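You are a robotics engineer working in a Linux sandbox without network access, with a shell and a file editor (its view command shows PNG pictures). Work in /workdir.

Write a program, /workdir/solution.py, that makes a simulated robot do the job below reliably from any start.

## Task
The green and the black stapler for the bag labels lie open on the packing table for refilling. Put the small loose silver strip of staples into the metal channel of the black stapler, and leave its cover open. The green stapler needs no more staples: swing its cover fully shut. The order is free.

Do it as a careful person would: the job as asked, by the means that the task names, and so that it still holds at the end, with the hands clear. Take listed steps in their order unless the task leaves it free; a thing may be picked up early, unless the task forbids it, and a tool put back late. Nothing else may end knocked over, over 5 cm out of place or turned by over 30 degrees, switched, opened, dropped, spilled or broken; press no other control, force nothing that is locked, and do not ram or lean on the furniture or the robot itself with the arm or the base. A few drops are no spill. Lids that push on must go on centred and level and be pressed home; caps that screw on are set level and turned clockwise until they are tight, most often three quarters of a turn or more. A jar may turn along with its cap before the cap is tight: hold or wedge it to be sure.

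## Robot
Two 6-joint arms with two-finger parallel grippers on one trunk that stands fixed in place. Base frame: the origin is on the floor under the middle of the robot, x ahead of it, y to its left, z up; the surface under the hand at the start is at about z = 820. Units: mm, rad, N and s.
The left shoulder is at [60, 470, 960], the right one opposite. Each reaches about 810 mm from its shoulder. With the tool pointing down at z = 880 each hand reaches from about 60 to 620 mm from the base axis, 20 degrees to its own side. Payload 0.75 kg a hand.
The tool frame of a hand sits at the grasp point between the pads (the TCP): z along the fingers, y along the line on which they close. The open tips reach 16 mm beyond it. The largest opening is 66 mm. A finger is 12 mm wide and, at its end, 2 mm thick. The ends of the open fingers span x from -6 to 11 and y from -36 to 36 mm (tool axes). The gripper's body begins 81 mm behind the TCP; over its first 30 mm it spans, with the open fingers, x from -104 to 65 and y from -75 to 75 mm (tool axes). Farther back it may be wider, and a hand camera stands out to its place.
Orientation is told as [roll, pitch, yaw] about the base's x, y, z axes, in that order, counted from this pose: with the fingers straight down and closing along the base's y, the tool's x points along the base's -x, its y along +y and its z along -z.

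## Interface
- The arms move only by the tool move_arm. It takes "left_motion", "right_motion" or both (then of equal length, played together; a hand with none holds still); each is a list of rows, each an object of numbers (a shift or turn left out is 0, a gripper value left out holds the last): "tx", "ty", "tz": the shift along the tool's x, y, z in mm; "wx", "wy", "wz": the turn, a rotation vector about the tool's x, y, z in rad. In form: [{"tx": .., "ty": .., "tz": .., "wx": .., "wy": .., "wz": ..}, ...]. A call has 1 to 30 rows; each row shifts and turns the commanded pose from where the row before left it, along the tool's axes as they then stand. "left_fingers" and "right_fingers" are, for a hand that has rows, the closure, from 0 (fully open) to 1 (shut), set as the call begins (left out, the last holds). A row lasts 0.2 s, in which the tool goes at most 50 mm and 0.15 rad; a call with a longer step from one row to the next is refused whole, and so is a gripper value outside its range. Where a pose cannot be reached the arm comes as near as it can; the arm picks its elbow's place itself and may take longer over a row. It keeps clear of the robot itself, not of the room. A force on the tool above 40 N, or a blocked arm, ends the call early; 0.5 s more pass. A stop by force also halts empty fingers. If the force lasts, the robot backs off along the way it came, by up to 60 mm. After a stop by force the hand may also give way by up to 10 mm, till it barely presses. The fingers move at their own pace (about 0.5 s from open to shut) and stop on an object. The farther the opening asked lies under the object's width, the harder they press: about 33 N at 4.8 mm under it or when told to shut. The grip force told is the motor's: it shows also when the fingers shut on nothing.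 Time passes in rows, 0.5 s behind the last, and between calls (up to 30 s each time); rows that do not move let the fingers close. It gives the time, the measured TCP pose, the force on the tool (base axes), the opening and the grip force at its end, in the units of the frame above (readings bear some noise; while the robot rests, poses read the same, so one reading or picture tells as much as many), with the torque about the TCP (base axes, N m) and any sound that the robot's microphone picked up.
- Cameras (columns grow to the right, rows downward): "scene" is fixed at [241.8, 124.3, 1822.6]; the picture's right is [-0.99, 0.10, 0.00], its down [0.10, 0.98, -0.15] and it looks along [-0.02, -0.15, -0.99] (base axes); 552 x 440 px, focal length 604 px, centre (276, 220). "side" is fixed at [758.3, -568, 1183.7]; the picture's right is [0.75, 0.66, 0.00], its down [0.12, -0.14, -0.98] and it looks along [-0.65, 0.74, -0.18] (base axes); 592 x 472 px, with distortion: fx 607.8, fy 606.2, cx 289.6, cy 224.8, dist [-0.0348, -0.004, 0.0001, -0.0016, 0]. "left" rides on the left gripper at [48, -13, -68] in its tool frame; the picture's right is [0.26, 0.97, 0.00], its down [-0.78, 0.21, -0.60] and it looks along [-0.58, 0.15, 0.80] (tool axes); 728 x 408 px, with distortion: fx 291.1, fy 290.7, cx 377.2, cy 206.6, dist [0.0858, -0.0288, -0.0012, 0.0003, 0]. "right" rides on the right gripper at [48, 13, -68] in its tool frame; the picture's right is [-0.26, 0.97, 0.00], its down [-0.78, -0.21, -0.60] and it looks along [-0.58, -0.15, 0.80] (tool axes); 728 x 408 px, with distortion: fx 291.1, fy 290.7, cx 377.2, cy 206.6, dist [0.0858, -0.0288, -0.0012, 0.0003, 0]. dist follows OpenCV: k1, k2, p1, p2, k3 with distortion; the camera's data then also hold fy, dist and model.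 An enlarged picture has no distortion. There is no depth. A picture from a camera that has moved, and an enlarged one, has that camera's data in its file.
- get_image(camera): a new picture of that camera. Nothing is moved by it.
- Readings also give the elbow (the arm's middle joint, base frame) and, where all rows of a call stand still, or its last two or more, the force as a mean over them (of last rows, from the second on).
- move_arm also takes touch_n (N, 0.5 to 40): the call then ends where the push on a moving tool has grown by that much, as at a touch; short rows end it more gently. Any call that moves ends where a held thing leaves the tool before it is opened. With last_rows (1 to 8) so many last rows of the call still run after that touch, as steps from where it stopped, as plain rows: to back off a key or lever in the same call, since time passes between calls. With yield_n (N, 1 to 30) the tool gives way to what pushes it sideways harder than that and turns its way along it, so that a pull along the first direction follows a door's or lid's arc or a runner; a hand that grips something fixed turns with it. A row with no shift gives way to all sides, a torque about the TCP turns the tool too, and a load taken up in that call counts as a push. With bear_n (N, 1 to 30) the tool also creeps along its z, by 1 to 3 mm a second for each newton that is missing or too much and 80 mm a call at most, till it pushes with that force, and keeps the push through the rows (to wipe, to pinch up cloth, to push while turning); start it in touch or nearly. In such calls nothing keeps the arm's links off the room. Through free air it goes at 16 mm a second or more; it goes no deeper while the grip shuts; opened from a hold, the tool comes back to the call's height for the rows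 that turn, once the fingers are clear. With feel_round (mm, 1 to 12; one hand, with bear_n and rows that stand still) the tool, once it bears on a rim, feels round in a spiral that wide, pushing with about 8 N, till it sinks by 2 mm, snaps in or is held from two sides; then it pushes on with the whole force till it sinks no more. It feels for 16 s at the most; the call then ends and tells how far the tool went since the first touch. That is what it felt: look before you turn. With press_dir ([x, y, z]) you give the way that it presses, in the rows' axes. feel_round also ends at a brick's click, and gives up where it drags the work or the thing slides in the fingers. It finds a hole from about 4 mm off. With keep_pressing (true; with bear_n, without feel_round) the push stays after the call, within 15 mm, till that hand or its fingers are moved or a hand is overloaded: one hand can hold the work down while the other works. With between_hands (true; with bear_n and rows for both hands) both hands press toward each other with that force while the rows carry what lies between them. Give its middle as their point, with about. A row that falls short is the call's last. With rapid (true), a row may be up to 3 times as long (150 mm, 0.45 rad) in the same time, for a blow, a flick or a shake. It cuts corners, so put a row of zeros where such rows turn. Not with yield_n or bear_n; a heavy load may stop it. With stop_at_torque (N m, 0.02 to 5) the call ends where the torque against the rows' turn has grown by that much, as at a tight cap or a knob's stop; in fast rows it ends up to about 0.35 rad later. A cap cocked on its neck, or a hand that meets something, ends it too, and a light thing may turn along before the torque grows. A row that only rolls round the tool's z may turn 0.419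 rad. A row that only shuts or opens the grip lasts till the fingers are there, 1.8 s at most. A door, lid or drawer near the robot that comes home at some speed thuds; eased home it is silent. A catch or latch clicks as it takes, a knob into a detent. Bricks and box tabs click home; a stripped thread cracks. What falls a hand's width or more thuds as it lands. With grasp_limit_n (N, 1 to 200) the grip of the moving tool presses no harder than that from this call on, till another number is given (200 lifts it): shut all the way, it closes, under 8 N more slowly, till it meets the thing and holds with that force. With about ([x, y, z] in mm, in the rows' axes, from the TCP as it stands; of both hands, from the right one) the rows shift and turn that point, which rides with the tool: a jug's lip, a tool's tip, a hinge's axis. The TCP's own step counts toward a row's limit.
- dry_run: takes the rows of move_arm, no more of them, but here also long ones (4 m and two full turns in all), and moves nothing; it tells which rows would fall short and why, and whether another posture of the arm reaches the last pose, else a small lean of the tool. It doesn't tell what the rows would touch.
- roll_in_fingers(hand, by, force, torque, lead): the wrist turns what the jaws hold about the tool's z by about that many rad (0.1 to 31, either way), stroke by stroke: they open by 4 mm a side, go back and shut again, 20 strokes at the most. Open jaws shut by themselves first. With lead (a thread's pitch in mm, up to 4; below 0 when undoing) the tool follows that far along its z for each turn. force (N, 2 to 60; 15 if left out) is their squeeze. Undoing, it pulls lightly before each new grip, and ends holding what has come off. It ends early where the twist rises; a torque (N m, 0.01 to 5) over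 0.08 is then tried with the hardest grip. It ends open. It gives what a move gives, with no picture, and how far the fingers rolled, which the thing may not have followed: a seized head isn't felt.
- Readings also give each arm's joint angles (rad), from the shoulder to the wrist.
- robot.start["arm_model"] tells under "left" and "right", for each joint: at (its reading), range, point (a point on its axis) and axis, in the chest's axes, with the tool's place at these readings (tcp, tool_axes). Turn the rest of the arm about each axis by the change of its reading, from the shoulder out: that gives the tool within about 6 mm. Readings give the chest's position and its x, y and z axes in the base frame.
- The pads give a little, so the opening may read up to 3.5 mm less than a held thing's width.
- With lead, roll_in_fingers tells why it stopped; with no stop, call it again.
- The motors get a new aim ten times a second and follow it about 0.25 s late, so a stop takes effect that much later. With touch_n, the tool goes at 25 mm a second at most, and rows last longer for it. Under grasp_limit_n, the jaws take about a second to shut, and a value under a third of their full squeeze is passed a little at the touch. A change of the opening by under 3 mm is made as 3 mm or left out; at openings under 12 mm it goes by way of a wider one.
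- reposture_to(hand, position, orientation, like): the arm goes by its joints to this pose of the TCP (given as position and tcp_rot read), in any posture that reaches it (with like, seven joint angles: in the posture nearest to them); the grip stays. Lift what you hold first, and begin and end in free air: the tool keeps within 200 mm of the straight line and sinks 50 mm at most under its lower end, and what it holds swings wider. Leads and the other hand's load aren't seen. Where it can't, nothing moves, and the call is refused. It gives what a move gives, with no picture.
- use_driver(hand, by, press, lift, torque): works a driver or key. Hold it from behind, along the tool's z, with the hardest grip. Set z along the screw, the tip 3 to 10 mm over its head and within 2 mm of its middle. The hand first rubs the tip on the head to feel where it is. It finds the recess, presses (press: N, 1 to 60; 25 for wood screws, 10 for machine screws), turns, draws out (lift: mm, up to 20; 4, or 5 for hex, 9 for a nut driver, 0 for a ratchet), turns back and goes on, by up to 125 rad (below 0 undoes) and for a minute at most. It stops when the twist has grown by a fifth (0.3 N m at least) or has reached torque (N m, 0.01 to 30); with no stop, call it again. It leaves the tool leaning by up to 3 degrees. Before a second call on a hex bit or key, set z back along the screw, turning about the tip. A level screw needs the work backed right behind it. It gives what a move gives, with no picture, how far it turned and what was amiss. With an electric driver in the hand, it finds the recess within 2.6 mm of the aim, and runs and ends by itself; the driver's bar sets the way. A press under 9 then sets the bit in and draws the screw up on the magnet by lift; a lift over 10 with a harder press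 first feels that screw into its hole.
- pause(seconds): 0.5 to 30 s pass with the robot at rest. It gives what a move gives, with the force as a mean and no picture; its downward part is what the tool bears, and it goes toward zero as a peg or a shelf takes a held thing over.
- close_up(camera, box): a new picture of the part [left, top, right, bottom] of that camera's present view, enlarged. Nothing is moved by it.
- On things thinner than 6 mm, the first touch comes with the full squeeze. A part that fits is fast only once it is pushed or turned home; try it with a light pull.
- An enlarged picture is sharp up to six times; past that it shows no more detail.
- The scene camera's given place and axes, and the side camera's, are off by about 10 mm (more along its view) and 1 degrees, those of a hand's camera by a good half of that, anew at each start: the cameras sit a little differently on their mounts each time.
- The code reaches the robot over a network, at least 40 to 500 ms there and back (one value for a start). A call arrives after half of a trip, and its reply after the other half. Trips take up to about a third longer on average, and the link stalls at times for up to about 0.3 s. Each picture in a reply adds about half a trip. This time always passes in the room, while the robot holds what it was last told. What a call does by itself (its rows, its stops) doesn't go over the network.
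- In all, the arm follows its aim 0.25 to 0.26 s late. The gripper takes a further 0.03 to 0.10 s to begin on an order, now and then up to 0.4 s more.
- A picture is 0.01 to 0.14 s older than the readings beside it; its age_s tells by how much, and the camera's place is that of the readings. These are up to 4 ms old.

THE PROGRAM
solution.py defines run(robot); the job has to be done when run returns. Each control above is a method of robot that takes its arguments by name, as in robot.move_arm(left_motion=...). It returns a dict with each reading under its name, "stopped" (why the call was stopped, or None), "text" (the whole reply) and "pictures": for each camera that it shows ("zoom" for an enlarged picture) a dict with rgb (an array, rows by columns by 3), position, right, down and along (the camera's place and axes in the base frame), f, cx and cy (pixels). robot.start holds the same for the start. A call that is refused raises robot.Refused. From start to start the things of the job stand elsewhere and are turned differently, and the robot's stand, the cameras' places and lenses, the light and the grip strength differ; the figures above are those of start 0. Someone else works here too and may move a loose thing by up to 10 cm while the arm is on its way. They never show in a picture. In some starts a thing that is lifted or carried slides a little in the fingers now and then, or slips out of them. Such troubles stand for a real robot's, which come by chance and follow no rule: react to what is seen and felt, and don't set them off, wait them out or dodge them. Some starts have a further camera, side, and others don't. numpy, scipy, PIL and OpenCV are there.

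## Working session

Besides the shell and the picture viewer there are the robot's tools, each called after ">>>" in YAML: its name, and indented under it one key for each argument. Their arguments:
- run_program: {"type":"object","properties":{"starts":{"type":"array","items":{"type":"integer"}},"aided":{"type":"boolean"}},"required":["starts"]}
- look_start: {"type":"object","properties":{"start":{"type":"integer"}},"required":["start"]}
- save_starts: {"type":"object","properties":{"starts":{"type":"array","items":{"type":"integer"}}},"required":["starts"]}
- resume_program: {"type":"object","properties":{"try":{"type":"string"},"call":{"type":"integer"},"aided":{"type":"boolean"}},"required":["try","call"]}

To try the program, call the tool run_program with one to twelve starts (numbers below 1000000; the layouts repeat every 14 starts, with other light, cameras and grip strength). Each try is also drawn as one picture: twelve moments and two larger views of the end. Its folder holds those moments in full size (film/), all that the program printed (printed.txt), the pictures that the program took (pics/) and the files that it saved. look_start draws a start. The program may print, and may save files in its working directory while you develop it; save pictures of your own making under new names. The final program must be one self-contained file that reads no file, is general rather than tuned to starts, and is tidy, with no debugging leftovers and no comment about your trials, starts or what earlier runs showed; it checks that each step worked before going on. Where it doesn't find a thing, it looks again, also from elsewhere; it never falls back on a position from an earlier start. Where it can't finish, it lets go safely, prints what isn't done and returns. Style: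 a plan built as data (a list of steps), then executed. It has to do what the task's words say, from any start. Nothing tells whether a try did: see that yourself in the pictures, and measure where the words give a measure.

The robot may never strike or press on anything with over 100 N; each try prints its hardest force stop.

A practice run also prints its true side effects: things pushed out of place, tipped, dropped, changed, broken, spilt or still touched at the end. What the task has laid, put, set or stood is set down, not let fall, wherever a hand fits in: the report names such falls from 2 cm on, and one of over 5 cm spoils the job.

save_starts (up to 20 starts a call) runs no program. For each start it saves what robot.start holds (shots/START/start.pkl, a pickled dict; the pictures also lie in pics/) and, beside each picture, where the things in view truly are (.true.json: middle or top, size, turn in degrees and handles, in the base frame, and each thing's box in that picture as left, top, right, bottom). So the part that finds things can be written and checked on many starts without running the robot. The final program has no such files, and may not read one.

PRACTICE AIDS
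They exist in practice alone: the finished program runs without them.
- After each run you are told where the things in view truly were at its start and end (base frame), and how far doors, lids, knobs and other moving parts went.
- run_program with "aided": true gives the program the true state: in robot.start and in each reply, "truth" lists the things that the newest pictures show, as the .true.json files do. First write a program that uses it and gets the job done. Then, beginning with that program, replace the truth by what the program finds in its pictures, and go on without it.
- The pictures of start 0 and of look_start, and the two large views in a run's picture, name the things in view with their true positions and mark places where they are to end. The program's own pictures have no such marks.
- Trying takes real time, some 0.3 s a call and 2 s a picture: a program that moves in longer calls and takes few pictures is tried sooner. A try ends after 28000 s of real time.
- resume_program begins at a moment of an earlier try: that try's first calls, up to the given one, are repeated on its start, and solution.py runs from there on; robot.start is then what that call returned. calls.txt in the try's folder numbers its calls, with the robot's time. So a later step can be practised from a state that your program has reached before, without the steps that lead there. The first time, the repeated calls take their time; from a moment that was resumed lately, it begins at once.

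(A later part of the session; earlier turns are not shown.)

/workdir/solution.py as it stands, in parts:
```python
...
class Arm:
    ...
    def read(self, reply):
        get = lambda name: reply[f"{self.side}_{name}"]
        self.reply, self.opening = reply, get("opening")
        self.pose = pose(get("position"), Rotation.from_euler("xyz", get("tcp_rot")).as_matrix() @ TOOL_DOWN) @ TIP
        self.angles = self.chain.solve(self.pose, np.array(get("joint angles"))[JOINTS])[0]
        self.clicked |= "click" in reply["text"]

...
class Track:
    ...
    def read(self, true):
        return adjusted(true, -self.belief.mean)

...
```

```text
truly, at the start (base frame, mm): staple strip middle [446.0, 44.0, 822.0], turned 143.0 degrees; black stapler staple channel top [432.0, -22.0, 848.0], turned -45.0 degrees; green stapler cover middle [350.0, -170.0, 865.0], turned to 125.0 degrees (shut 4.0, open 125.0); green stapler magazine middle [415.0, -235.0, 843.0], turned to 14.0 degrees (shut 14.0, open 0.0); green stapler middle [412.0, -232.0, 835.0], turned -45.0 degrees; sweet bun middle [610.0, 492.0, 839.0]; sweet bun middle [603.0, 550.0, 839.0]; paper label middle [536.0, 318.0, 820.0], its own corners [[502.0, 315.0, 820.0], [517.0, 290.0, 820.0], [570.0, 321.0, 820.0], [555.0, 346.0, 820.0]], 100% lying open; paper label middle [540.0, 300.0, 820.0], its own corners [[507.0, 292.0, 820.0], [526.0, 269.0, 820.0], [573.0, 308.0, 820.0], [554.0, 331.0, 821.0]], 100% lying open; black stapler magazine middle [422.0, -12.0, 845.0], turned to 14.0 degrees (shut 14.0, open 0.0); paper label middle [532.0, 272.0, 820.0], its own corners [[525.0, 306.0, 821.0], [501.0, 287.0, 820.0], [539.0, 238.0, 820.0], [563.0, 257.0, 820.0]], 100% lying open; paper label middle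 [548.0, 276.0, 821.0], its own corners [[552.0, 242.0, 821.0], [577.0, 258.0, 821.0], [544.0, 310.0, 821.0], [519.0, 294.0, 821.0]], 100% lying open; sweet bun middle [666.0, 497.0, 839.0]; open film bag middle [664.0, 527.0, 835.0]; paper label middle [568.0, 282.0, 820.0], its own corners [[568.0, 248.0, 820.0], [595.0, 261.0, 820.0], [568.0, 316.0, 821.0], [541.0, 303.0, 821.0]], 100% lying open; sweet bun middle [659.0, 555.0, 838.0]
truly, at the end (base frame, mm): staple strip middle [428.0, -18.0, 849.0], turned 135.0 degrees; black stapler staple channel top [432.0, -22.0, 848.0], turned -45.0 degrees; green stapler cover middle [420.0, -215.0, 863.0], turned to 4.5 degrees (shut 4.0, open 125.0); sweet bun middle [547.0, 669.0, 839.0]; sweet bun middle [603.0, 550.0, 839.0]; sweet bun middle [610.0, 492.0, 839.0]; green stapler magazine middle [424.0, -219.0, 843.0], turned to 14.0 degrees (shut 14.0, open 0.0); paper label middle [536.0, 318.0, 820.0], its own corners [[502.0, 315.0, 820.0], [517.0, 290.0, 820.0], [570.0, 321.0, 820.0], [555.0, 346.0, 820.0]], 100% lying open; sweet bun middle [604.0, 670.0, 839.0]; paper label middle [540.0, 300.0, 820.0], its own corners [[507.0, 292.0, 820.0], [526.0, 269.0, 820.0], [573.0, 308.0, 820.0], [554.0, 331.0, 821.0]], 100% lying open; green stapler middle [421.0, -216.0, 835.0], turned -43.0 degrees; open film bag middle [576.0, 727.0, 835.0]
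truly, parts that move: green stapler cover turns from 4 (shut) to 125 (open) degrees: 125 at the start, 4.5 to 125 on the way, 4.5 at the end; green stapler magazine turns from 14 (shut) to 0 (open) degrees: 14 at the start, 14 to 14 on the way, 14 at the end; black stapler magazine turns from 14 (shut) to 0 (open) degrees: 14 at the start, 12.3 to 14 on the way, 14 at the end; black stapler cover turns from 4 (shut) to 125 (open) degrees: 125 at the start, 125 to 125 on the way, 125 at the end
Done: shut the green stapler
Done: put the strip into the black stapler

start 116: the program ran to its end; ended at 236 s after 168 calls; force stops 0; side effects: none; picture: runs/043_start116/film.png
truly, at the start (base frame, mm): staple strip middle [343.0, 351.0, 822.0], turned -25.0 degrees; black stapler staple channel top [382.0, 28.0, 848.0], turned -45.0 degrees; green stapler cover middle [300.0, -120.0, 865.0], turned to 125.0 degrees (shut 4.0, open 125.0); black stapler cover middle [295.0, 115.0, 872.0], turned to 125.0 degrees (shut 4.0, open 125.0); black stapler magazine middle [372.0, 38.0, 845.0], turned to 14.0 degrees (shut 14.0, open 0.0); black stapler middle [369.0, 41.0, 835.0], turned -45.0 degrees; green stapler magazine middle [365.0, -185.0, 843.0], turned to 14.0 degrees (shut 14.0, open 0.0); green stapler middle [362.0, -182.0, 835.0], turned -45.0 degrees; paper label middle [482.0, 48.0, 820.0], its own corners [[470.0, 16.0, 820.0], [500.0, 19.0, 820.0], [494.0, 80.0, 820.0], [464.0, 77.0, 820.0]], 100% lying open; sweet bun middle [514.0, 131.0, 839.0]; sweet bun middle [513.0, 188.0, 838.0]; sweet bun middle [571.0, 129.0, 839.0]; open film bag middle [571.0, 157.0, 835.0]; sweet bun middle [571.0, 187.0, 839.0]; paper label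 middle [493.0, 305.0, 821.0], its own corners [[492.0, 339.0, 821.0], [465.0, 325.0, 821.0], [494.0, 270.0, 820.0], [521.0, 285.0, 820.0]], 100% lying open; paper label middle [482.0, 322.0, 820.0], its own corners [[475.0, 356.0, 821.0], [451.0, 337.0, 820.0], [489.0, 288.0, 820.0], [513.0, 307.0, 820.0]], 100% lying open
truly, at the end (base frame, mm): staple strip middle [360.0, 48.0, 843.0], turned -46.0 degrees; black stapler staple channel top [381.0, 28.0, 848.0], turned -45.0 degrees; green stapler cover middle [347.0, -167.0, 863.0], turned to 4.5 degrees (shut 4.0, open 125.0); paper label middle [486.0, 368.0, 820.0], its own corners [[452.0, 365.0, 820.0], [467.0, 339.0, 820.0], [520.0, 370.0, 820.0], [505.0, 396.0, 820.0]], 100% lying open; paper label middle [490.0, 350.0, 820.0], its own corners [[457.0, 341.0, 820.0], [476.0, 318.0, 820.0], [523.0, 358.0, 820.0], [504.0, 381.0, 821.0]], 100% lying open; paper label middle [482.0, 322.0, 820.0], its own corners [[475.0, 356.0, 821.0], [451.0, 337.0, 820.0], [489.0, 288.0, 820.0], [513.0, 307.0, 820.0]], 100% lying open; paper label middle [498.0, 326.0, 821.0], its own corners [[502.0, 292.0, 821.0], [527.0, 308.0, 821.0], [494.0, 360.0, 821.0], [469.0, 344.0, 821.0]], 100% lying open; paper label middle [518.0, 332.0, 820.0], its own corners [[518.0, 297.0, 820.0], [545.0, 311.0, 820.0], [518.0, 366.0, 821.0], [491.0, 353.0, 821.0]], 100% lying open; paper label middle [493.0, 305.0, 821.0], its own corners [[492.0, 339.0, 821.0], [465.0, 325.0, 821.0], [494.0, 270.0, 820.0], [521.0, 285.0, 820.0]], 100% lying open; paper label middle [508.0, 296.0, 821.0], its own corners [[475.0, 285.0, 821.0], [496.0, 264.0, 820.0], [541.0, 307.0, 820.0], [520.0, 328.0, 821.0]], 100% lying open; foil wrapper middle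 [418.0, -514.0, 708.0], its own corners [[369.0, -487.0, 700.0], [379.0, -553.0, 700.0], [467.0, -535.0, 701.0], [459.0, -477.0, 700.0]], 90% lying open; labelled bun bag middle [588.0, -322.0, 856.0], turned -120.0 degrees; paper label middle [526.0, 278.0, 821.0], its own corners [[493.0, 269.0, 821.0], [512.0, 246.0, 820.0], [559.0, 286.0, 820.0], [540.0, 309.0, 821.0]], 100% lying open
truly, parts that move: green stapler cover turns from 4 (shut) to 125 (open) degrees: 125 at the start, 4.5 to 125 on the way, 4.5 at the end; black stapler cover turns from 4 (shut) to 125 (open) degrees: 125 at the start, 125 to 125 on the way, 125 at the end; black stapler magazine turns from 14 (shut) to 0 (open) degrees: 14 at the start, 13.6 to 14 on the way, 14 at the end; green stapler magazine turns from 14 (shut) to 0 (open) degrees: 14 at the start, 14 to 14 on the way, 14 at the end
carry_strip: the left arm was stopped in row 18 (left hand): the held thing left the tool
Done: shut the green stapler
Done: put the strip into the black stapler

start 117: the program ran to its end; ended at 255 s after 170 calls; force stops 0; side effects: none; picture: runs/043_start117/film.png
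truly, at the start (base frame, mm): staple strip middle [366.0, 218.0, 822.0], turned -89.0 degrees; black stapler staple channel top [382.0, 28.0, 848.0], turned -45.0 degrees; green stapler cover middle [300.0, -120.0, 865.0], turned to 125.0 degrees (shut 4.0, open 125.0); black stapler cover middle [295.0, 115.0, 872.0], turned to 125.0 degrees (shut 4.0, open 125.0); green stapler magazine middle [365.0, -185.0, 843.0], turned to 14.0 degrees (shut 14.0, open 0.0); black stapler magazine middle [372.0, 38.0, 845.0], turned to 14.0 degrees (shut 14.0, open 0.0); green stapler middle [362.0, -182.0, 835.0], turned -45.0 degrees; black stapler middle [369.0, 41.0, 835.0], turned -45.0 degrees; paper label middle [482.0, 48.0, 820.0], its own corners [[470.0, 16.0, 820.0], [500.0, 19.0, 820.0], [494.0, 80.0, 820.0], [464.0, 77.0, 820.0]], 100% lying open; sweet bun middle [514.0, 131.0, 839.0]; sweet bun middle [513.0, 188.0, 838.0]; sweet bun middle [571.0, 129.0, 839.0]; open film bag middle [571.0, 158.0, 835.0]; labelled bun bag middle [588.0, -322.0, 856.0], turned -120.0 degrees; sweet bun middle [571.0, 187.0, 839.0]; paper label middle [493.0, 305.0, 821.0], its own corners [[492.0, 339.0, 821.0], [465.0, 325.0, 821.0], [494.0, 271.0, 820.0], [521.0, 285.0, 820.0]], 100% lying open
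truly, at the end (base frame, mm): staple strip middle [362.0, 47.0, 844.0], turned -45.0 degrees; black stapler staple channel top [382.0, 28.0, 848.0], turned -45.0 degrees; green stapler cover middle [365.0, -164.0, 863.0], turned to 4.5 degrees (shut 4.0, open 125.0); paper label middle [486.0, 368.0, 820.0], its own corners [[452.0, 365.0, 820.0], [467.0, 340.0, 820.0], [520.0, 371.0, 820.0], [505.0, 396.0, 820.0]], 100% lying open; paper label middle [490.0, 350.0, 820.0], its own corners [[457.0, 342.0, 820.0], [476.0, 319.0, 820.0], [523.0, 358.0, 820.0], [504.0, 381.0, 821.0]], 100% lying open; paper label middle [482.0, 322.0, 820.0], its own corners [[475.0, 356.0, 821.0], [451.0, 337.0, 820.0], [489.0, 288.0, 820.0], [513.0, 307.0, 820.0]], 100% lying open; paper label middle [498.0, 326.0, 821.0], its own corners [[502.0, 292.0, 821.0], [527.0, 308.0, 821.0], [494.0, 360.0, 821.0], [469.0, 344.0, 821.0]], 100% lying open; paper label middle [518.0, 332.0, 820.0], its own corners [[518.0, 298.0, 820.0], [545.0, 311.0, 820.0], [518.0, 366.0, 821.0], [491.0, 353.0, 821.0]], 100% lying open; paper label middle [493.0, 305.0, 821.0], its own corners [[492.0, 339.0, 821.0], [465.0, 325.0, 821.0], [494.0, 271.0, 820.0], [521.0, 285.0, 820.0]], 100% lying open; sweet bun middle [616.0, 547.0, 839.0]; open film bag middle [614.0, 577.0, 835.0]; paper label middle [508.0, 296.0, 821.0], its own corners [[475.0, 285.0, 821.0], [496.0, 264.0, 820.0], [541.0, 307.0, 820.0], [520.0, 328.0, 821.0]], 100% lying open; foil wrapper middle [418.0, -514.0, 708.0], its own corners [[369.0, -487.0, 700.0], [379.0, -553.0, 700.0], [467.0, -535.0, 701.0], [459.0, -477.0, 700.0]], 90% lying open; labelled bun bag middle [588.0, -322.0, 856.0], turned -120.0 degrees; paper label middle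 [526.0, 278.0, 821.0], its own corners [[493.0, 270.0, 821.0], [512.0, 247.0, 820.0], [559.0, 286.0, 820.0], [540.0, 309.0, 821.0]], 100% lying open
truly, parts that move: green stapler cover turns from 4 (shut) to 125 (open) degrees: 125 at the start, 4.5 to 125 on the way, 4.5 at the end; black stapler cover turns from 4 (shut) to 125 (open) degrees: 125 at the start, 125 to 125 on the way, 125 at the end; green stapler magazine turns from 14 (shut) to 0 (open) degrees: 14 at the start, 14 to 14 on the way, 14 at the end; black stapler magazine turns from 14 (shut) to 0 (open) degrees: 14 at the start, 14 to 14 on the way, 14 at the end
pinch_cover: the green stapler isn't where it was
pinch_cover: the green stapler isn't where it was
Done: shut the green stapler
Done: put the strip into the black stapler

start 118: the program ran to its end; ended at 240 s after 152 calls; force stops 0; side effects: none; picture: runs/043_start118/film.png
truly, at the start (base frame, mm): staple strip middle [335.0, 316.0, 822.0], turned -80.0 degrees; black stapler staple channel top [382.0, 28.0, 848.0], turned -45.0 degrees; green stapler cover middle [300.0, -120.0, 865.0], turned to 125.0 degrees (shut 4.0, open 125.0); black stapler cover middle [295.0, 115.0, 872.0], turned to 125.0 degrees (shut 4.0, open 125.0); black stapler magazine middle [372.0, 38.0, 845.0], turned to 14.0 degrees (shut 14.0, open 0.0); black stapler middle [369.0, 41.0, 835.0], turned -45.0 degrees; green stapler magazine middle [365.0, -185.0, 843.0], turned to 14.0 degrees (shut 14.0, open 0.0); green stapler middle [362.0, -182.0, 835.0], turned -45.0 degrees; paper label middle [482.0, 48.0, 820.0], its own corners [[470.0, 16.0, 820.0], [500.0, 19.0, 820.0], [494.0, 80.0, 820.0], [464.0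, 77.0, 820.0]], 100% lying open; sweet bun middle [514.0, 131.0, 839.0]; sweet bun middle [513.0, 188.0, 838.0]; sweet bun middle [571.0, 129.0, 839.0]; open film bag middle [571.0, 158.0, 835.0]; sweet bun middle [571.0, 187.0, 839.0]; paper label middle [493.0, 305.0, 821.0], its own corners [[492.0, 339.0, 821.0], [465.0, 325.0, 821.0], [494.0, 271.0, 820.0], [521.0, 285.0, 820.0]], 100% lying open; paper label middle [532.0, 262.0, 821.0], its own corners [[498.0, 258.0, 821.0], [514.0, 233.0, 820.0], [566.0, 266.0, 820.0], [550.0, 291.0, 821.0]], 100% lying open
truly, at the end (base frame, mm): staple strip middle [379.0, 31.0, 849.0], turned -45.0 degrees; black stapler staple channel top [382.0, 28.0, 848.0], turned -45.0 degrees; green stapler cover middle [362.0, -175.0, 863.0], turned to 4.5 degrees (shut 4.0, open 125.0); paper label middle [486.0, 368.0, 820.0], its own corners [[452.0, 365.0, 820.0], [467.0, 340.0, 820.0], [520.0, 371.0, 820.0], [505.0, 396.0, 820.0]], 100% lying open; sweet bun middle [560.0, 542.0, 839.0]; sweet bun middle [553.0, 600.0, 839.0]; paper label middle [490.0, 350.0, 820.0], its own corners [[457.0, 342.0, 820.0], [476.0, 319.0, 820.0], [523.0, 358.0, 820.0], [504.0, 381.0, 821.0]], 100% lying open; sweet bun middle [497.0, 719.0, 839.0]; paper label middle [482.0, 322.0, 820.0], its own corners [[475.0, 356.0, 821.0], [451.0, 337.0, 820.0], [489.0, 288.0, 820.0], [513.0, 307.0, 820.0]], 100% lying open; paper label middle [498.0, 326.0, 821.0], its own corners [[502.0, 292.0, 821.0], [527.0, 308.0, 821.0], [494.0, 360.0, 821.0], [469.0, 344.0, 821.0]], 100% lying open; paper label middle [518.0, 332.0, 820.0], its own corners [[518.0, 298.0, 820.0], [545.0, 311.0, 820.0], [518.0, 366.0, 821.0], [491.0, 353.0, 821.0]], 100%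 lying open; paper label middle [493.0, 305.0, 821.0], its own corners [[492.0, 339.0, 821.0], [465.0, 325.0, 821.0], [494.0, 271.0, 820.0], [521.0, 285.0, 820.0]], 100% lying open; sweet bun middle [616.0, 547.0, 839.0]; open film bag middle [614.0, 577.0, 835.0]; sweet bun middle [609.0, 605.0, 838.0]; paper label middle [508.0, 296.0, 821.0], its own corners [[475.0, 285.0, 821.0], [496.0, 264.0, 820.0], [541.0, 307.0, 820.0], [520.0, 328.0, 821.0]], 100% lying open
truly, parts that move: green stapler cover turns from 4 (shut) to 125 (open) degrees: 125 at the start, 4.5 to 125 on the way, 4.5 at the end; black stapler cover turns from 4 (shut) to 125 (open) degrees: 125 at the start, 125 to 125 on the way, 125 at the end; black stapler magazine turns from 14 (shut) to 0 (open) degrees: 14 at the start, 14 to 14 on the way, 14 at the end; green stapler magazine turns from 14 (shut) to 0 (open) degrees: 14 at the start, 14 to 14 on the way, 14 at the end
pick_strip: the strip of staples isn't where it was
Done: shut the green stapler
Done: put the strip into the black stapler

start 119: the program ran to its end; ended at 258 s after 140 calls; force stops 0; side effects: none; picture: runs/043_start119/film.png
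truly, at the start (base frame, mm): staple strip middle [438.0, 27.0, 822.0], turned 31.0 degrees; black stapler staple channel top [432.0, -72.0, 848.0], turned -45.0 degrees; green stapler cover middle [350.0, -220.0, 865.0], turned to 125.0 degrees (shut 4.0, open 125.0); green stapler magazine middle [415.0, -285.0, 843.0], turned to 14.0 degrees (shut 14.0, open 0.0); green stapler middle [412.0, -282.0, 835.0], turned -45.0 degrees; sweet bun middle [603.0, 500.0, 839.0]; sweet bun middle [547.0, 619.0, 839.0]; sweet bun middle [610.0, 442.0, 839.0]; black stapler magazine middle [422.0, -62.0, 845.0], turned to 14.0 degrees (shut 14.0, open 0.0); sweet bun middle [604.0, 620.0, 839.0]; black stapler middle [419.0, -59.0, 835.0], turned -45.0 degrees; black stapler cover middle [345.0, 15.0, 872.0], turned to 125.0 degrees (shut 4.0, open 125.0); paper label middle [536.0, 268.0, 820.0], its own corners [[502.0, 265.0, 820.0], [517.0, 239.0, 820.0], [570.0, 270.0, 820.0], [555.0, 296.0, 820.0]], 100% lying open; sweet bun middle [659.0, 505.0, 838.0]; open film bag middle [664.0, 477.0, 835.0]; sweet bun middle [666.0, 447.0, 839.0]
truly, at the end (base frame, mm): staple strip middle [426.0, -66.0, 849.0], turned 134.0 degrees; black stapler staple channel top [432.0, -72.0, 848.0], turned -45.0 degrees; green stapler cover middle [405.0, -280.0, 863.0], turned to 4.5 degrees (shut 4.0, open 125.0); green stapler magazine middle [410.0, -284.0, 843.0], turned to 14.0 degrees (shut 14.0, open 0.0); sweet bun middle [547.0, 619.0, 839.0]; green stapler middle [407.0, -281.0, 835.0], turned -42.0 degrees; sweet bun middle [603.0, 500.0, 839.0]; sweet bun middle [610.0, 442.0, 839.0]; open film bag middle [577.0, 677.0, 835.0]; sweet bun middle [604.0, 620.0, 839.0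]
truly, parts that move: green stapler cover turns from 4 (shut) to 125 (open) degrees: 125 at the start, 4.3 to 125 on the way, 4.5 at the end; green stapler magazine turns from 14 (shut) to 0 (open) degrees: 14 at the start, 11.6 to 14 on the way, 14 at the end; black stapler magazine turns from 14 (shut) to 0 (open) degrees: 14 at the start, 14 to 14 on the way, 14 at the end; black stapler cover turns from 4 (shut) to 125 (open) degrees: 125 at the start, 125 to 125 on the way, 125 at the end
Done: shut the green stapler
Done: put the strip into the black stapler

start 120: the program ran to its end; ended at 181 s after 136 calls; force stops 0; side effects: none; picture: runs/043_start120/film.png
truly, at the start (base frame, mm): staple strip middle [314.0, 198.0, 822.0], turned 78.0 degrees; black stapler staple channel top [432.0, -72.0, 848.0], turned -45.0 degrees; green stapler cover middle [350.0, -220.0, 865.0], turned to 125.0 degrees (shut 4.0, open 125.0); green stapler magazine middle [415.0, -285.0, 843.0], turned to 14.0 degrees (shut 14.0, open 0.0); green stapler middle [412.0, -282.0, 835.0], turned -45.0 degrees; black stapler cover middle [345.0, 15.0, 872.0], turned to 125.0 degrees (shut 4.0, open 125.0); black stapler magazine middle [422.0, -62.0, 845.0], turned to 14.0 degrees (shut 14.0, open 0.0); sweet bun middle [603.0, 500.0, 839.0]; sweet bun middle [547.0, 619.0, 839.0]; sweet bun middle [610.0, 442.0, 839.0]; black stapler middle [419.0, -59.0, 835.0], turned -45.0 degrees; sweet bun middle [547.0, 676.0, 839.0]; sweet bun middle [604.0, 620.0, 839.0]; sweet bun middle [659.0, 505.0, 838.0]; paper label middle [536.0, 268.0, 820.0], its own corners [[502.0, 265.0, 820.0], [517.0, 239.0, 820.0], [570.0, 270.0, 820.0], [555.0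, 296.0, 820.0]], 100% lying open; open film bag middle [664.0, 477.0, 835.0]
truly, at the end (base frame, mm): staple strip middle [428.0, -73.0, 850.0], turned 133.0 degrees; black stapler staple channel top [430.0, -74.0, 848.0], turned -47.0 degrees; green stapler cover middle [418.0, -283.0, 863.0], turned to 4.5 degrees (shut 4.0, open 125.0); green stapler magazine middle [422.0, -287.0, 843.0], turned to 14.0 degrees (shut 14.0, open 0.0); green stapler middle [419.0, -284.0, 835.0], turned -45.0 degrees; sweet bun middle [610.0, 442.0, 839.0]; labelled bun bag middle [638.0, -422.0, 856.0], turned -120.0 degrees
truly, parts that move: green stapler cover turns from 4 (shut) to 125 (open) degrees: 125 at the start, 4.5 to 125 on the way, 4.5 at the end; green stapler magazine turns from 14 (shut) to 0 (open) degrees: 14 at the start, 14 to 14 on the way, 14 at the end; black stapler cover turns from 4 (shut) to 125 (open) degrees: 125 at the start, 125 to 125 on the way, 125 at the end; black stapler magazine turns from 14 (shut) to 0 (open) degrees: 14 at the start, 14 to 14 on the way, 14 at the end
Done: shut the green stapler
Done: put the strip into the black stapler

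start 121: the program ran to its end; ended at 260 s after 156 calls; force stops 0; side effects: none; picture: runs/043_start121/film.png
truly, at the start (base frame, mm): staple strip middle [262.0, 242.0, 822.0], turned 146.0 degrees; black stapler staple channel top [382.0, -22.0, 848.0], turned -45.0 degrees; green stapler cover middle [300.0, -170.0, 865.0], turned to 125.0 degrees (shut 4.0, open 125.0); black stapler cover middle [295.0, 65.0, 872.0], turned to 125.0 degrees (shut 4.0, open 125.0); green stapler magazine middle [365.0, -235.0, 843.0], turned to 14.0 degrees (shut 14.0, open 0.0); green stapler middle [362.0, -232.0, 835.0], turned -45.0 degrees; black stapler magazine middle [372.0, -12.0, 845.0], turned to 14.0 degrees (shut 14.0, open 0.0); black stapler middle [369.0, -9.0, 835.0], turned -45.0 degrees; sweet bun middle [514.0, 81.0, 839.0]; paper label middle [482.0, -2.0, 820.0], its own corners [[470.0, -34.0, 820.0], [500.0, -31.0, 820.0], [494.0, 30.0, 820.0], [464.0, 27.0, 820.0]], 100% lying open; sweet bun middle [513.0, 138.0, 838.0]; sweet bun middle [571.0, 79.0, 839.0]; open film bag middle [571.0, 108.0, 835.0]; sweet bun middle [571.0, 137.0, 839.0]; paper label middle [493.0, 255.0, 821.0], its own corners [[492.0, 289.0, 821.0], [465.0, 275.0, 821.0], [494.0, 221.0, 820.0], [521.0, 235.0, 820.0]], 100% lying open; paper label middle [482.0, 272.0, 820.0], its own corners [[475.0, 306.0, 821.0], [451.0, 287.0, 820.0], [489.0, 238.0, 820.0], [513.0, 257.0, 820.0]], 100% lying open
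truly, at the end (base frame, mm): staple strip middle [378.0, -17.0, 849.0], turned 134.0 degrees; black stapler staple channel top [382.0, -22.0, 848.0], turned -45.0 degrees; green stapler cover middle [360.0, -211.0, 863.0], turned to 4.5 degrees (shut 4.0, open 125.0); sweet bun middle [497.0, 669.0, 839.0]; sweet bun middle [553.0, 550.0, 839.0]; sweet bun middle [560.0, 492.0, 839.0]; sweet bun middle [496.0, 727.0, 839.0]; paper label middle [486.0, 318.0, 820.0], its own corners [[452.0, 315.0, 820.0], [467.0, 290.0, 820.0], [520.0, 321.0, 820.0], [505.0, 346.0, 820.0]], 100% lying open; sweet bun middle [554.0, 670.0, 839.0]; paper label middle [490.0, 300.0, 820.0], its own corners [[457.0, 292.0, 820.0], [476.0, 269.0, 820.0], [523.0, 308.0, 820.0], [504.0, 331.0, 821.0]], 100% lying open; open film bag middle [526.0, 727.0, 835.0]; green stapler magazine middle [364.0, -216.0, 843.0], turned to 14.0 degrees (shut 14.0, open 0.0); sweet bun middle [609.0, 555.0, 838.0]; open film bag middle [614.0, 527.0, 835.0]; labelled bun bag middle [588.0, -372.0, 856.0], turned -120.0 degrees; sweet bun middle [616.0, 497.0, 839.0]
truly, parts that move: green stapler cover turns from 4 (shut) to 125 (open) degrees: 125 at the start, 4.5 to 125 on the way, 4.5 at the end; black stapler cover turns from 4 (shut) to 125 (open) degrees: 125 at the start, 125 to 125 on the way, 125 at the end; green stapler magazine turns from 14 (shut) to 0 (open) degrees: 14 at the start, 14 to 14 on the way, 14 at the end; black stapler magazine turns from 14 (shut) to 0 (open) degrees: 14 at the start, 14 to 14 on the way, 14 at the end
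carry_strip: the left arm was stopped in row 10 (left hand): the held thing left the tool
Done: shut the green stapler
Done: put the strip into the black stapler

start 122: the program ran to its end; ended at 176 s after 123 calls; force stops 0; side effects: none; picture: runs/043_start122/film.png
truly, at the start (base frame, mm): staple strip middle [415.0, 228.0, 822.0], turned -100.0 degrees; black stapler staple channel top [432.0, -72.0, 848.0], turned -45.0 degrees; green stapler cover middle [350.0, -220.0, 865.0], turned to 125.0 degrees (shut 4.0, open 125.0); green stapler magazine middle [415.0, -285.0, 843.0], turned to 14.0 degrees (shut 14.0, open 0.0); green stapler middle [412.0, -282.0, 835.0], turned -45.0 degrees; black stapler cover middle [345.0, 15.0, 872.0], turned to 125.0 degrees (shut 4.0, open 125.0); black stapler magazine middle [422.0, -62.0, 845.0], turned to 14.0 degrees (shut 14.0, open 0.0); black stapler middle [419.0, -59.0, 835.0], turned -45.0 degrees; sweet bun middle [547.0, 619.0, 839.0]; sweet bun middle [603.0, 500.0, 839.0]; sweet bun middle [610.0, 442.0, 839.0]
truly, at the end (base frame, mm): staple strip middle [427.0, -68.0, 849.0], turned -45.0 degrees; black stapler staple channel top [432.0, -72.0, 848.0], turned -45.0 degrees; green stapler cover middle [417.0, -270.0, 863.0], turned to 4.5 degrees (shut 4.0, open 125.0); green stapler magazine middle [421.0, -274.0, 843.0], turned to 14.0 degrees (shut 14.0, open 0.0); green stapler middle [418.0, -271.0, 835.0], turned -50.0 degrees; sweet bun middle [603.0, 500.0, 839.0]; open film bag middle [577.0, 677.0, 835.0]; sweet bun middle [604.0, 620.0, 839.0]; sweet bun middle [610.0, 442.0, 839.0]; labelled bun bag middle [638.0, -422.0, 856.0], turned -120.0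 degrees
truly, parts that move: green stapler cover turns from 4 (shut) to 125 (open) degrees: 125 at the start, 4.5 to 125 on the way, 4.5 at the end; green stapler magazine turns from 14 (shut) to 0 (open) degrees: 14 at the start, 14 to 14 on the way, 14 at the end; black stapler cover turns from 4 (shut) to 125 (open) degrees: 125 at the start, 125 to 125 on the way, 125 at the end; black stapler magazine turns from 14 (shut) to 0 (open) degrees: 14 at the start, 14 to 14 on the way, 14 at the end
Done: shut the green stapler
Done: put the strip into the black stapler

start 123: the program ran to its end; ended at 187 s after 134 calls; force stops 0; side effects: none; picture: runs/043_start123/film.png
truly, at the start (base frame, mm): staple strip middle [294.0, 229.0, 822.0], turned -141.0 degrees; black stapler staple channel top [432.0, -22.0, 848.0], turned -45.0 degrees; green stapler cover middle [350.0, -170.0, 865.0], turned to 125.0 degrees (shut 4.0, open 125.0); black stapler cover middle [345.0, 65.0, 872.0], turned to 125.0 degrees (shut 4.0, open 125.0); green stapler magazine middle [415.0, -235.0, 843.0], turned to 14.0 degrees (shut 14.0, open 0.0); black stapler magazine middle [422.0, -12.0, 845.0], turned to 14.0 degrees (shut 14.0, open 0.0); green stapler middle [412.0, -232.0, 835.0], turned -45.0 degrees; black stapler middle [419.0, -9.0, 835.0], turned -45.0 degrees; paper label middle [532.0, -2.0, 820.0], its own corners [[520.0, -34.0, 820.0], [550.0, -31.0, 820.0], [544.0, 30.0, 820.0], [514.0, 27.0, 820.0]], 100% lying open; sweet bun middle [564.0, 81.0, 839.0]; sweet bun middle [563.0, 138.0, 838.0]; paper label middle [543.0, 255.0, 821.0], its own corners [[542.0, 289.0, 821.0], [515.0, 275.0, 821.0], [544.0, 221.0, 820.0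], [571.0, 235.0, 820.0]], 100% lying open; sweet bun middle [621.0, 79.0, 839.0]; paper label middle [532.0, 272.0, 820.0], its own corners [[525.0, 306.0, 821.0], [501.0, 287.0, 820.0], [539.0, 238.0, 820.0], [563.0, 257.0, 820.0]], 100% lying open; open film bag middle [621.0, 108.0, 835.0]; paper label middle [558.0, 246.0, 821.0], its own corners [[525.0, 235.0, 821.0], [546.0, 214.0, 820.0], [591.0, 257.0, 820.0], [570.0, 278.0, 821.0]], 100% lying open
truly, at the end (base frame, mm): staple strip middle [427.0, -18.0, 849.0], turned 135.0 degrees; black stapler staple channel top [432.0, -22.0, 848.0], turned -45.0 degrees; green stapler cover middle [421.0, -229.0, 863.0], turned to 4.5 degrees (shut 4.0, open 125.0); sweet bun middle [603.0, 550.0, 839.0]; sweet bun middle [610.0, 492.0, 839.0]; green stapler magazine middle [425.0, -234.0, 843.0], turned to 14.0 degrees (shut 14.0, open 0.0); paper label middle [536.0, 318.0, 820.0], its own corners [[502.0, 315.0, 820.0], [517.0, 290.0, 820.0], [570.0, 321.0, 820.0], [555.0, 346.0, 820.0]], 100% lying open; green stapler middle [422.0, -231.0, 835.0], turned -50.0 degrees; paper label middle [540.0, 300.0, 820.0], its own corners [[507.0, 292.0, 820.0], [526.0, 269.0, 820.0], [573.0, 308.0, 820.0], [554.0, 331.0, 821.0]], 100% lying open
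truly, parts that move: green stapler cover turns from 4 (shut) to 125 (open) degrees: 125 at the start, 4.5 to 125 on the way, 4.5 at the end; black stapler cover turns from 4 (shut) to 125 (open) degrees: 125 at the start, 125 to 125 on the way, 125 at the end; green stapler magazine turns from 14 (shut) to 0 (open) degrees: 14 at the start, 14 to 14 on the way, 14 at the end; black stapler magazine turns from 14 (shut) to 0 (open) degrees: 14 at the start, 14 to 14 on the way, 14 at the end; staple drawer slides from 0 (shut) to 300 (open) mm: 0 at the start, 0 to 0 on the way, 0 at the end
Done: shut the green stapler
Done: put the strip into the black stapler
```

```bash
cd /workdir && wc -l solution.py && python3 -c "import ast;ast.parse(open('solution.py').read());print('ok')" && grep -nE "open\(|truth|pickle|imwrite|np\.save|np\.load" solution.py | head; ls runs/043_start116 runs/043_start121; cat runs/043_start116/printed.txt; echo ----; cat runs/043_start121/printed.txt
```

```text
1425 solution.py
ok
runs/043_start116:
calls.txt
film
film.png
pics
printed.txt
solution.py

runs/043_start121:
calls.txt
film
film.png
pics
printed.txt
solution.py
carry_strip: the left arm was stopped in row 18 (left hand): the held thing left the tool
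Done: shut the green stapler
Done: put the strip into the black stapler
----
carry_strip: the left arm was stopped in row 10 (left hand): the held thing left the tool
Done: shut the green stapler
Done: put the strip into the black stapler
```

View /workdir/runs/043_start116/film.png

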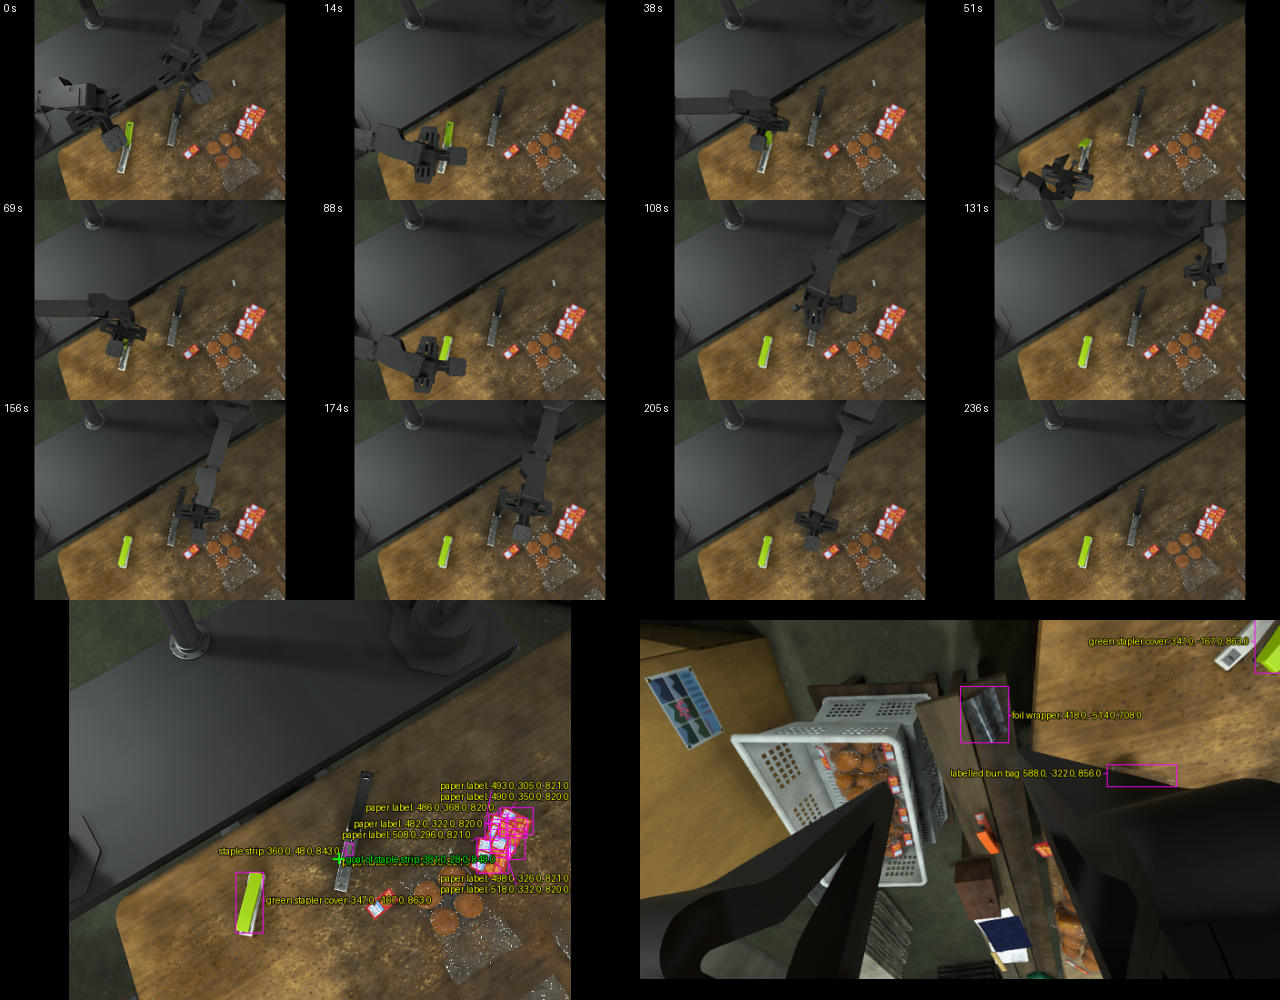

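View /workdir/runs/043_start121/film.png

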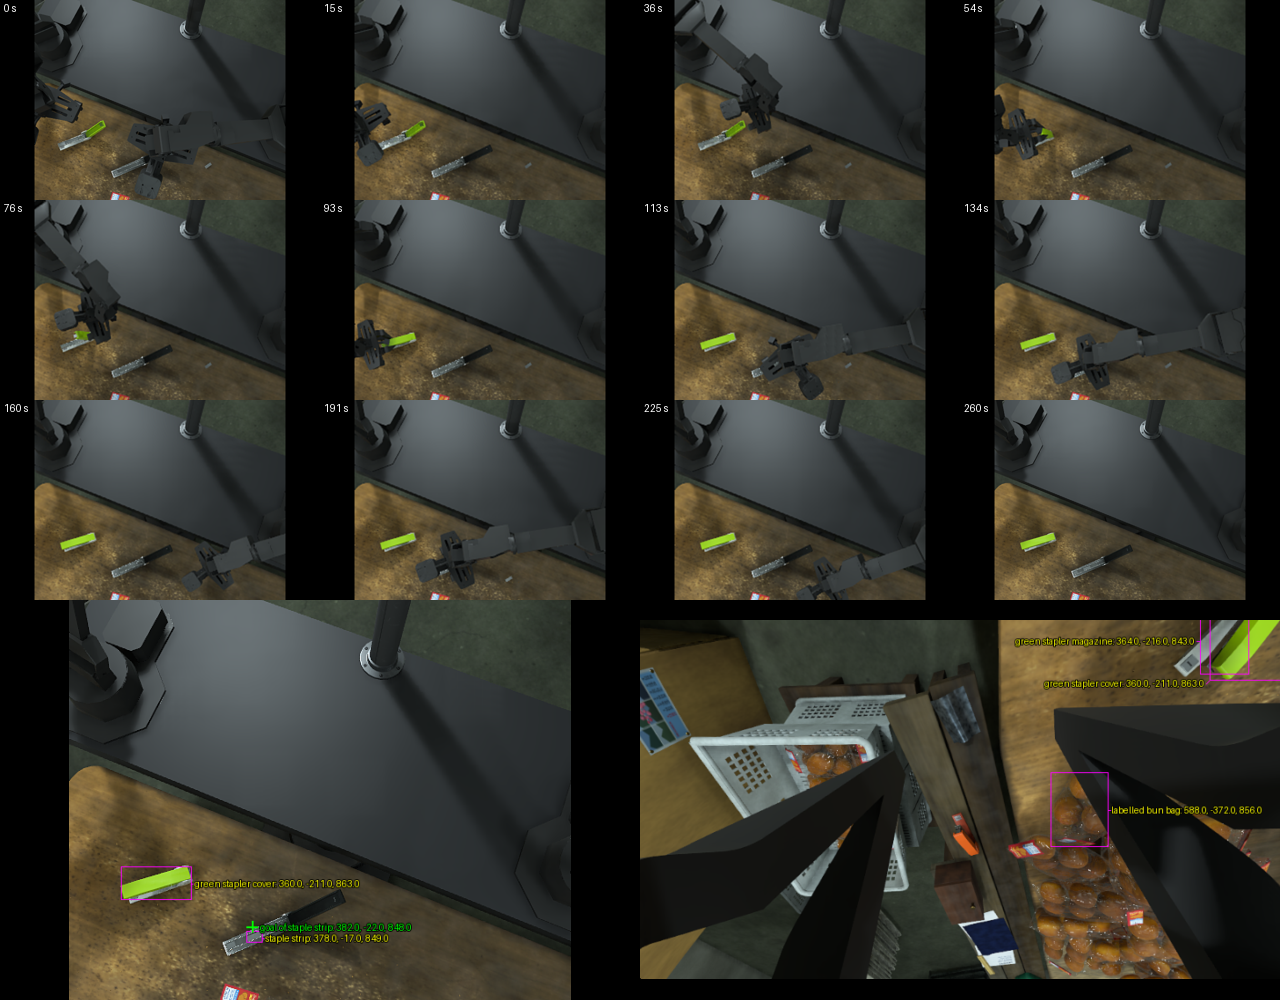

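```bash
cd /workdir && cmp solution.py runs/043_start116/solution.py && echo same; ls runs/043_start116/film; ls runs/043_start116/pics | tail -12; tail -15 runs/043_start116/calls.txt | cut -c1-200
```

```text
same
00_0s.png
01_14s.png
02_38s.png
03_51s.png
04_69s.png
05_88s.png
06_108s.png
07_131s.png
08_156s.png
09_174s.png
10_205s.png
11_236s.png
162_zoom.json
162_zoom.png
170_zoom.json
170_zoom.png
178_zoom.json
178_zoom.png
187_zoom.json
187_zoom.png
192_zoom.json
192_zoom.png
194_zoom.json
194_zoom.png
154 214.6 s move_arm
155 216.1 s move_arm
156 217.6 s move_arm
157 219.0 s move_arm
158 220.5 s move_arm
159 220.6 s close_up
160 222.4 s move_arm
161 223.8 s move_arm
162 225.2 s move_arm
163 226.7 s move_arm
164 226.8 s close_up
165 228.8 s move_arm
166 228.9 s close_up
167 231.5 s move_arm
168 235.4 s move_arm
```

View /workdir/runs/043_start116/pics/194_zoom.png

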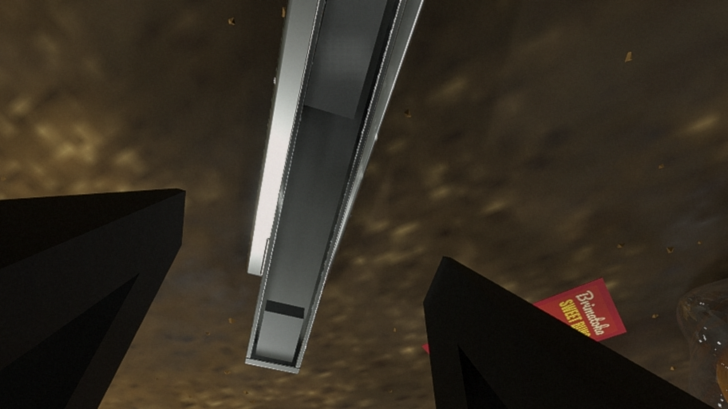

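View /workdir/runs/043_start116/pics/192_zoom.png

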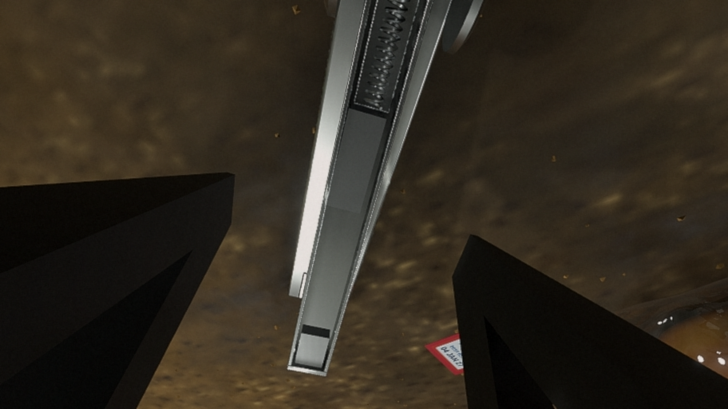

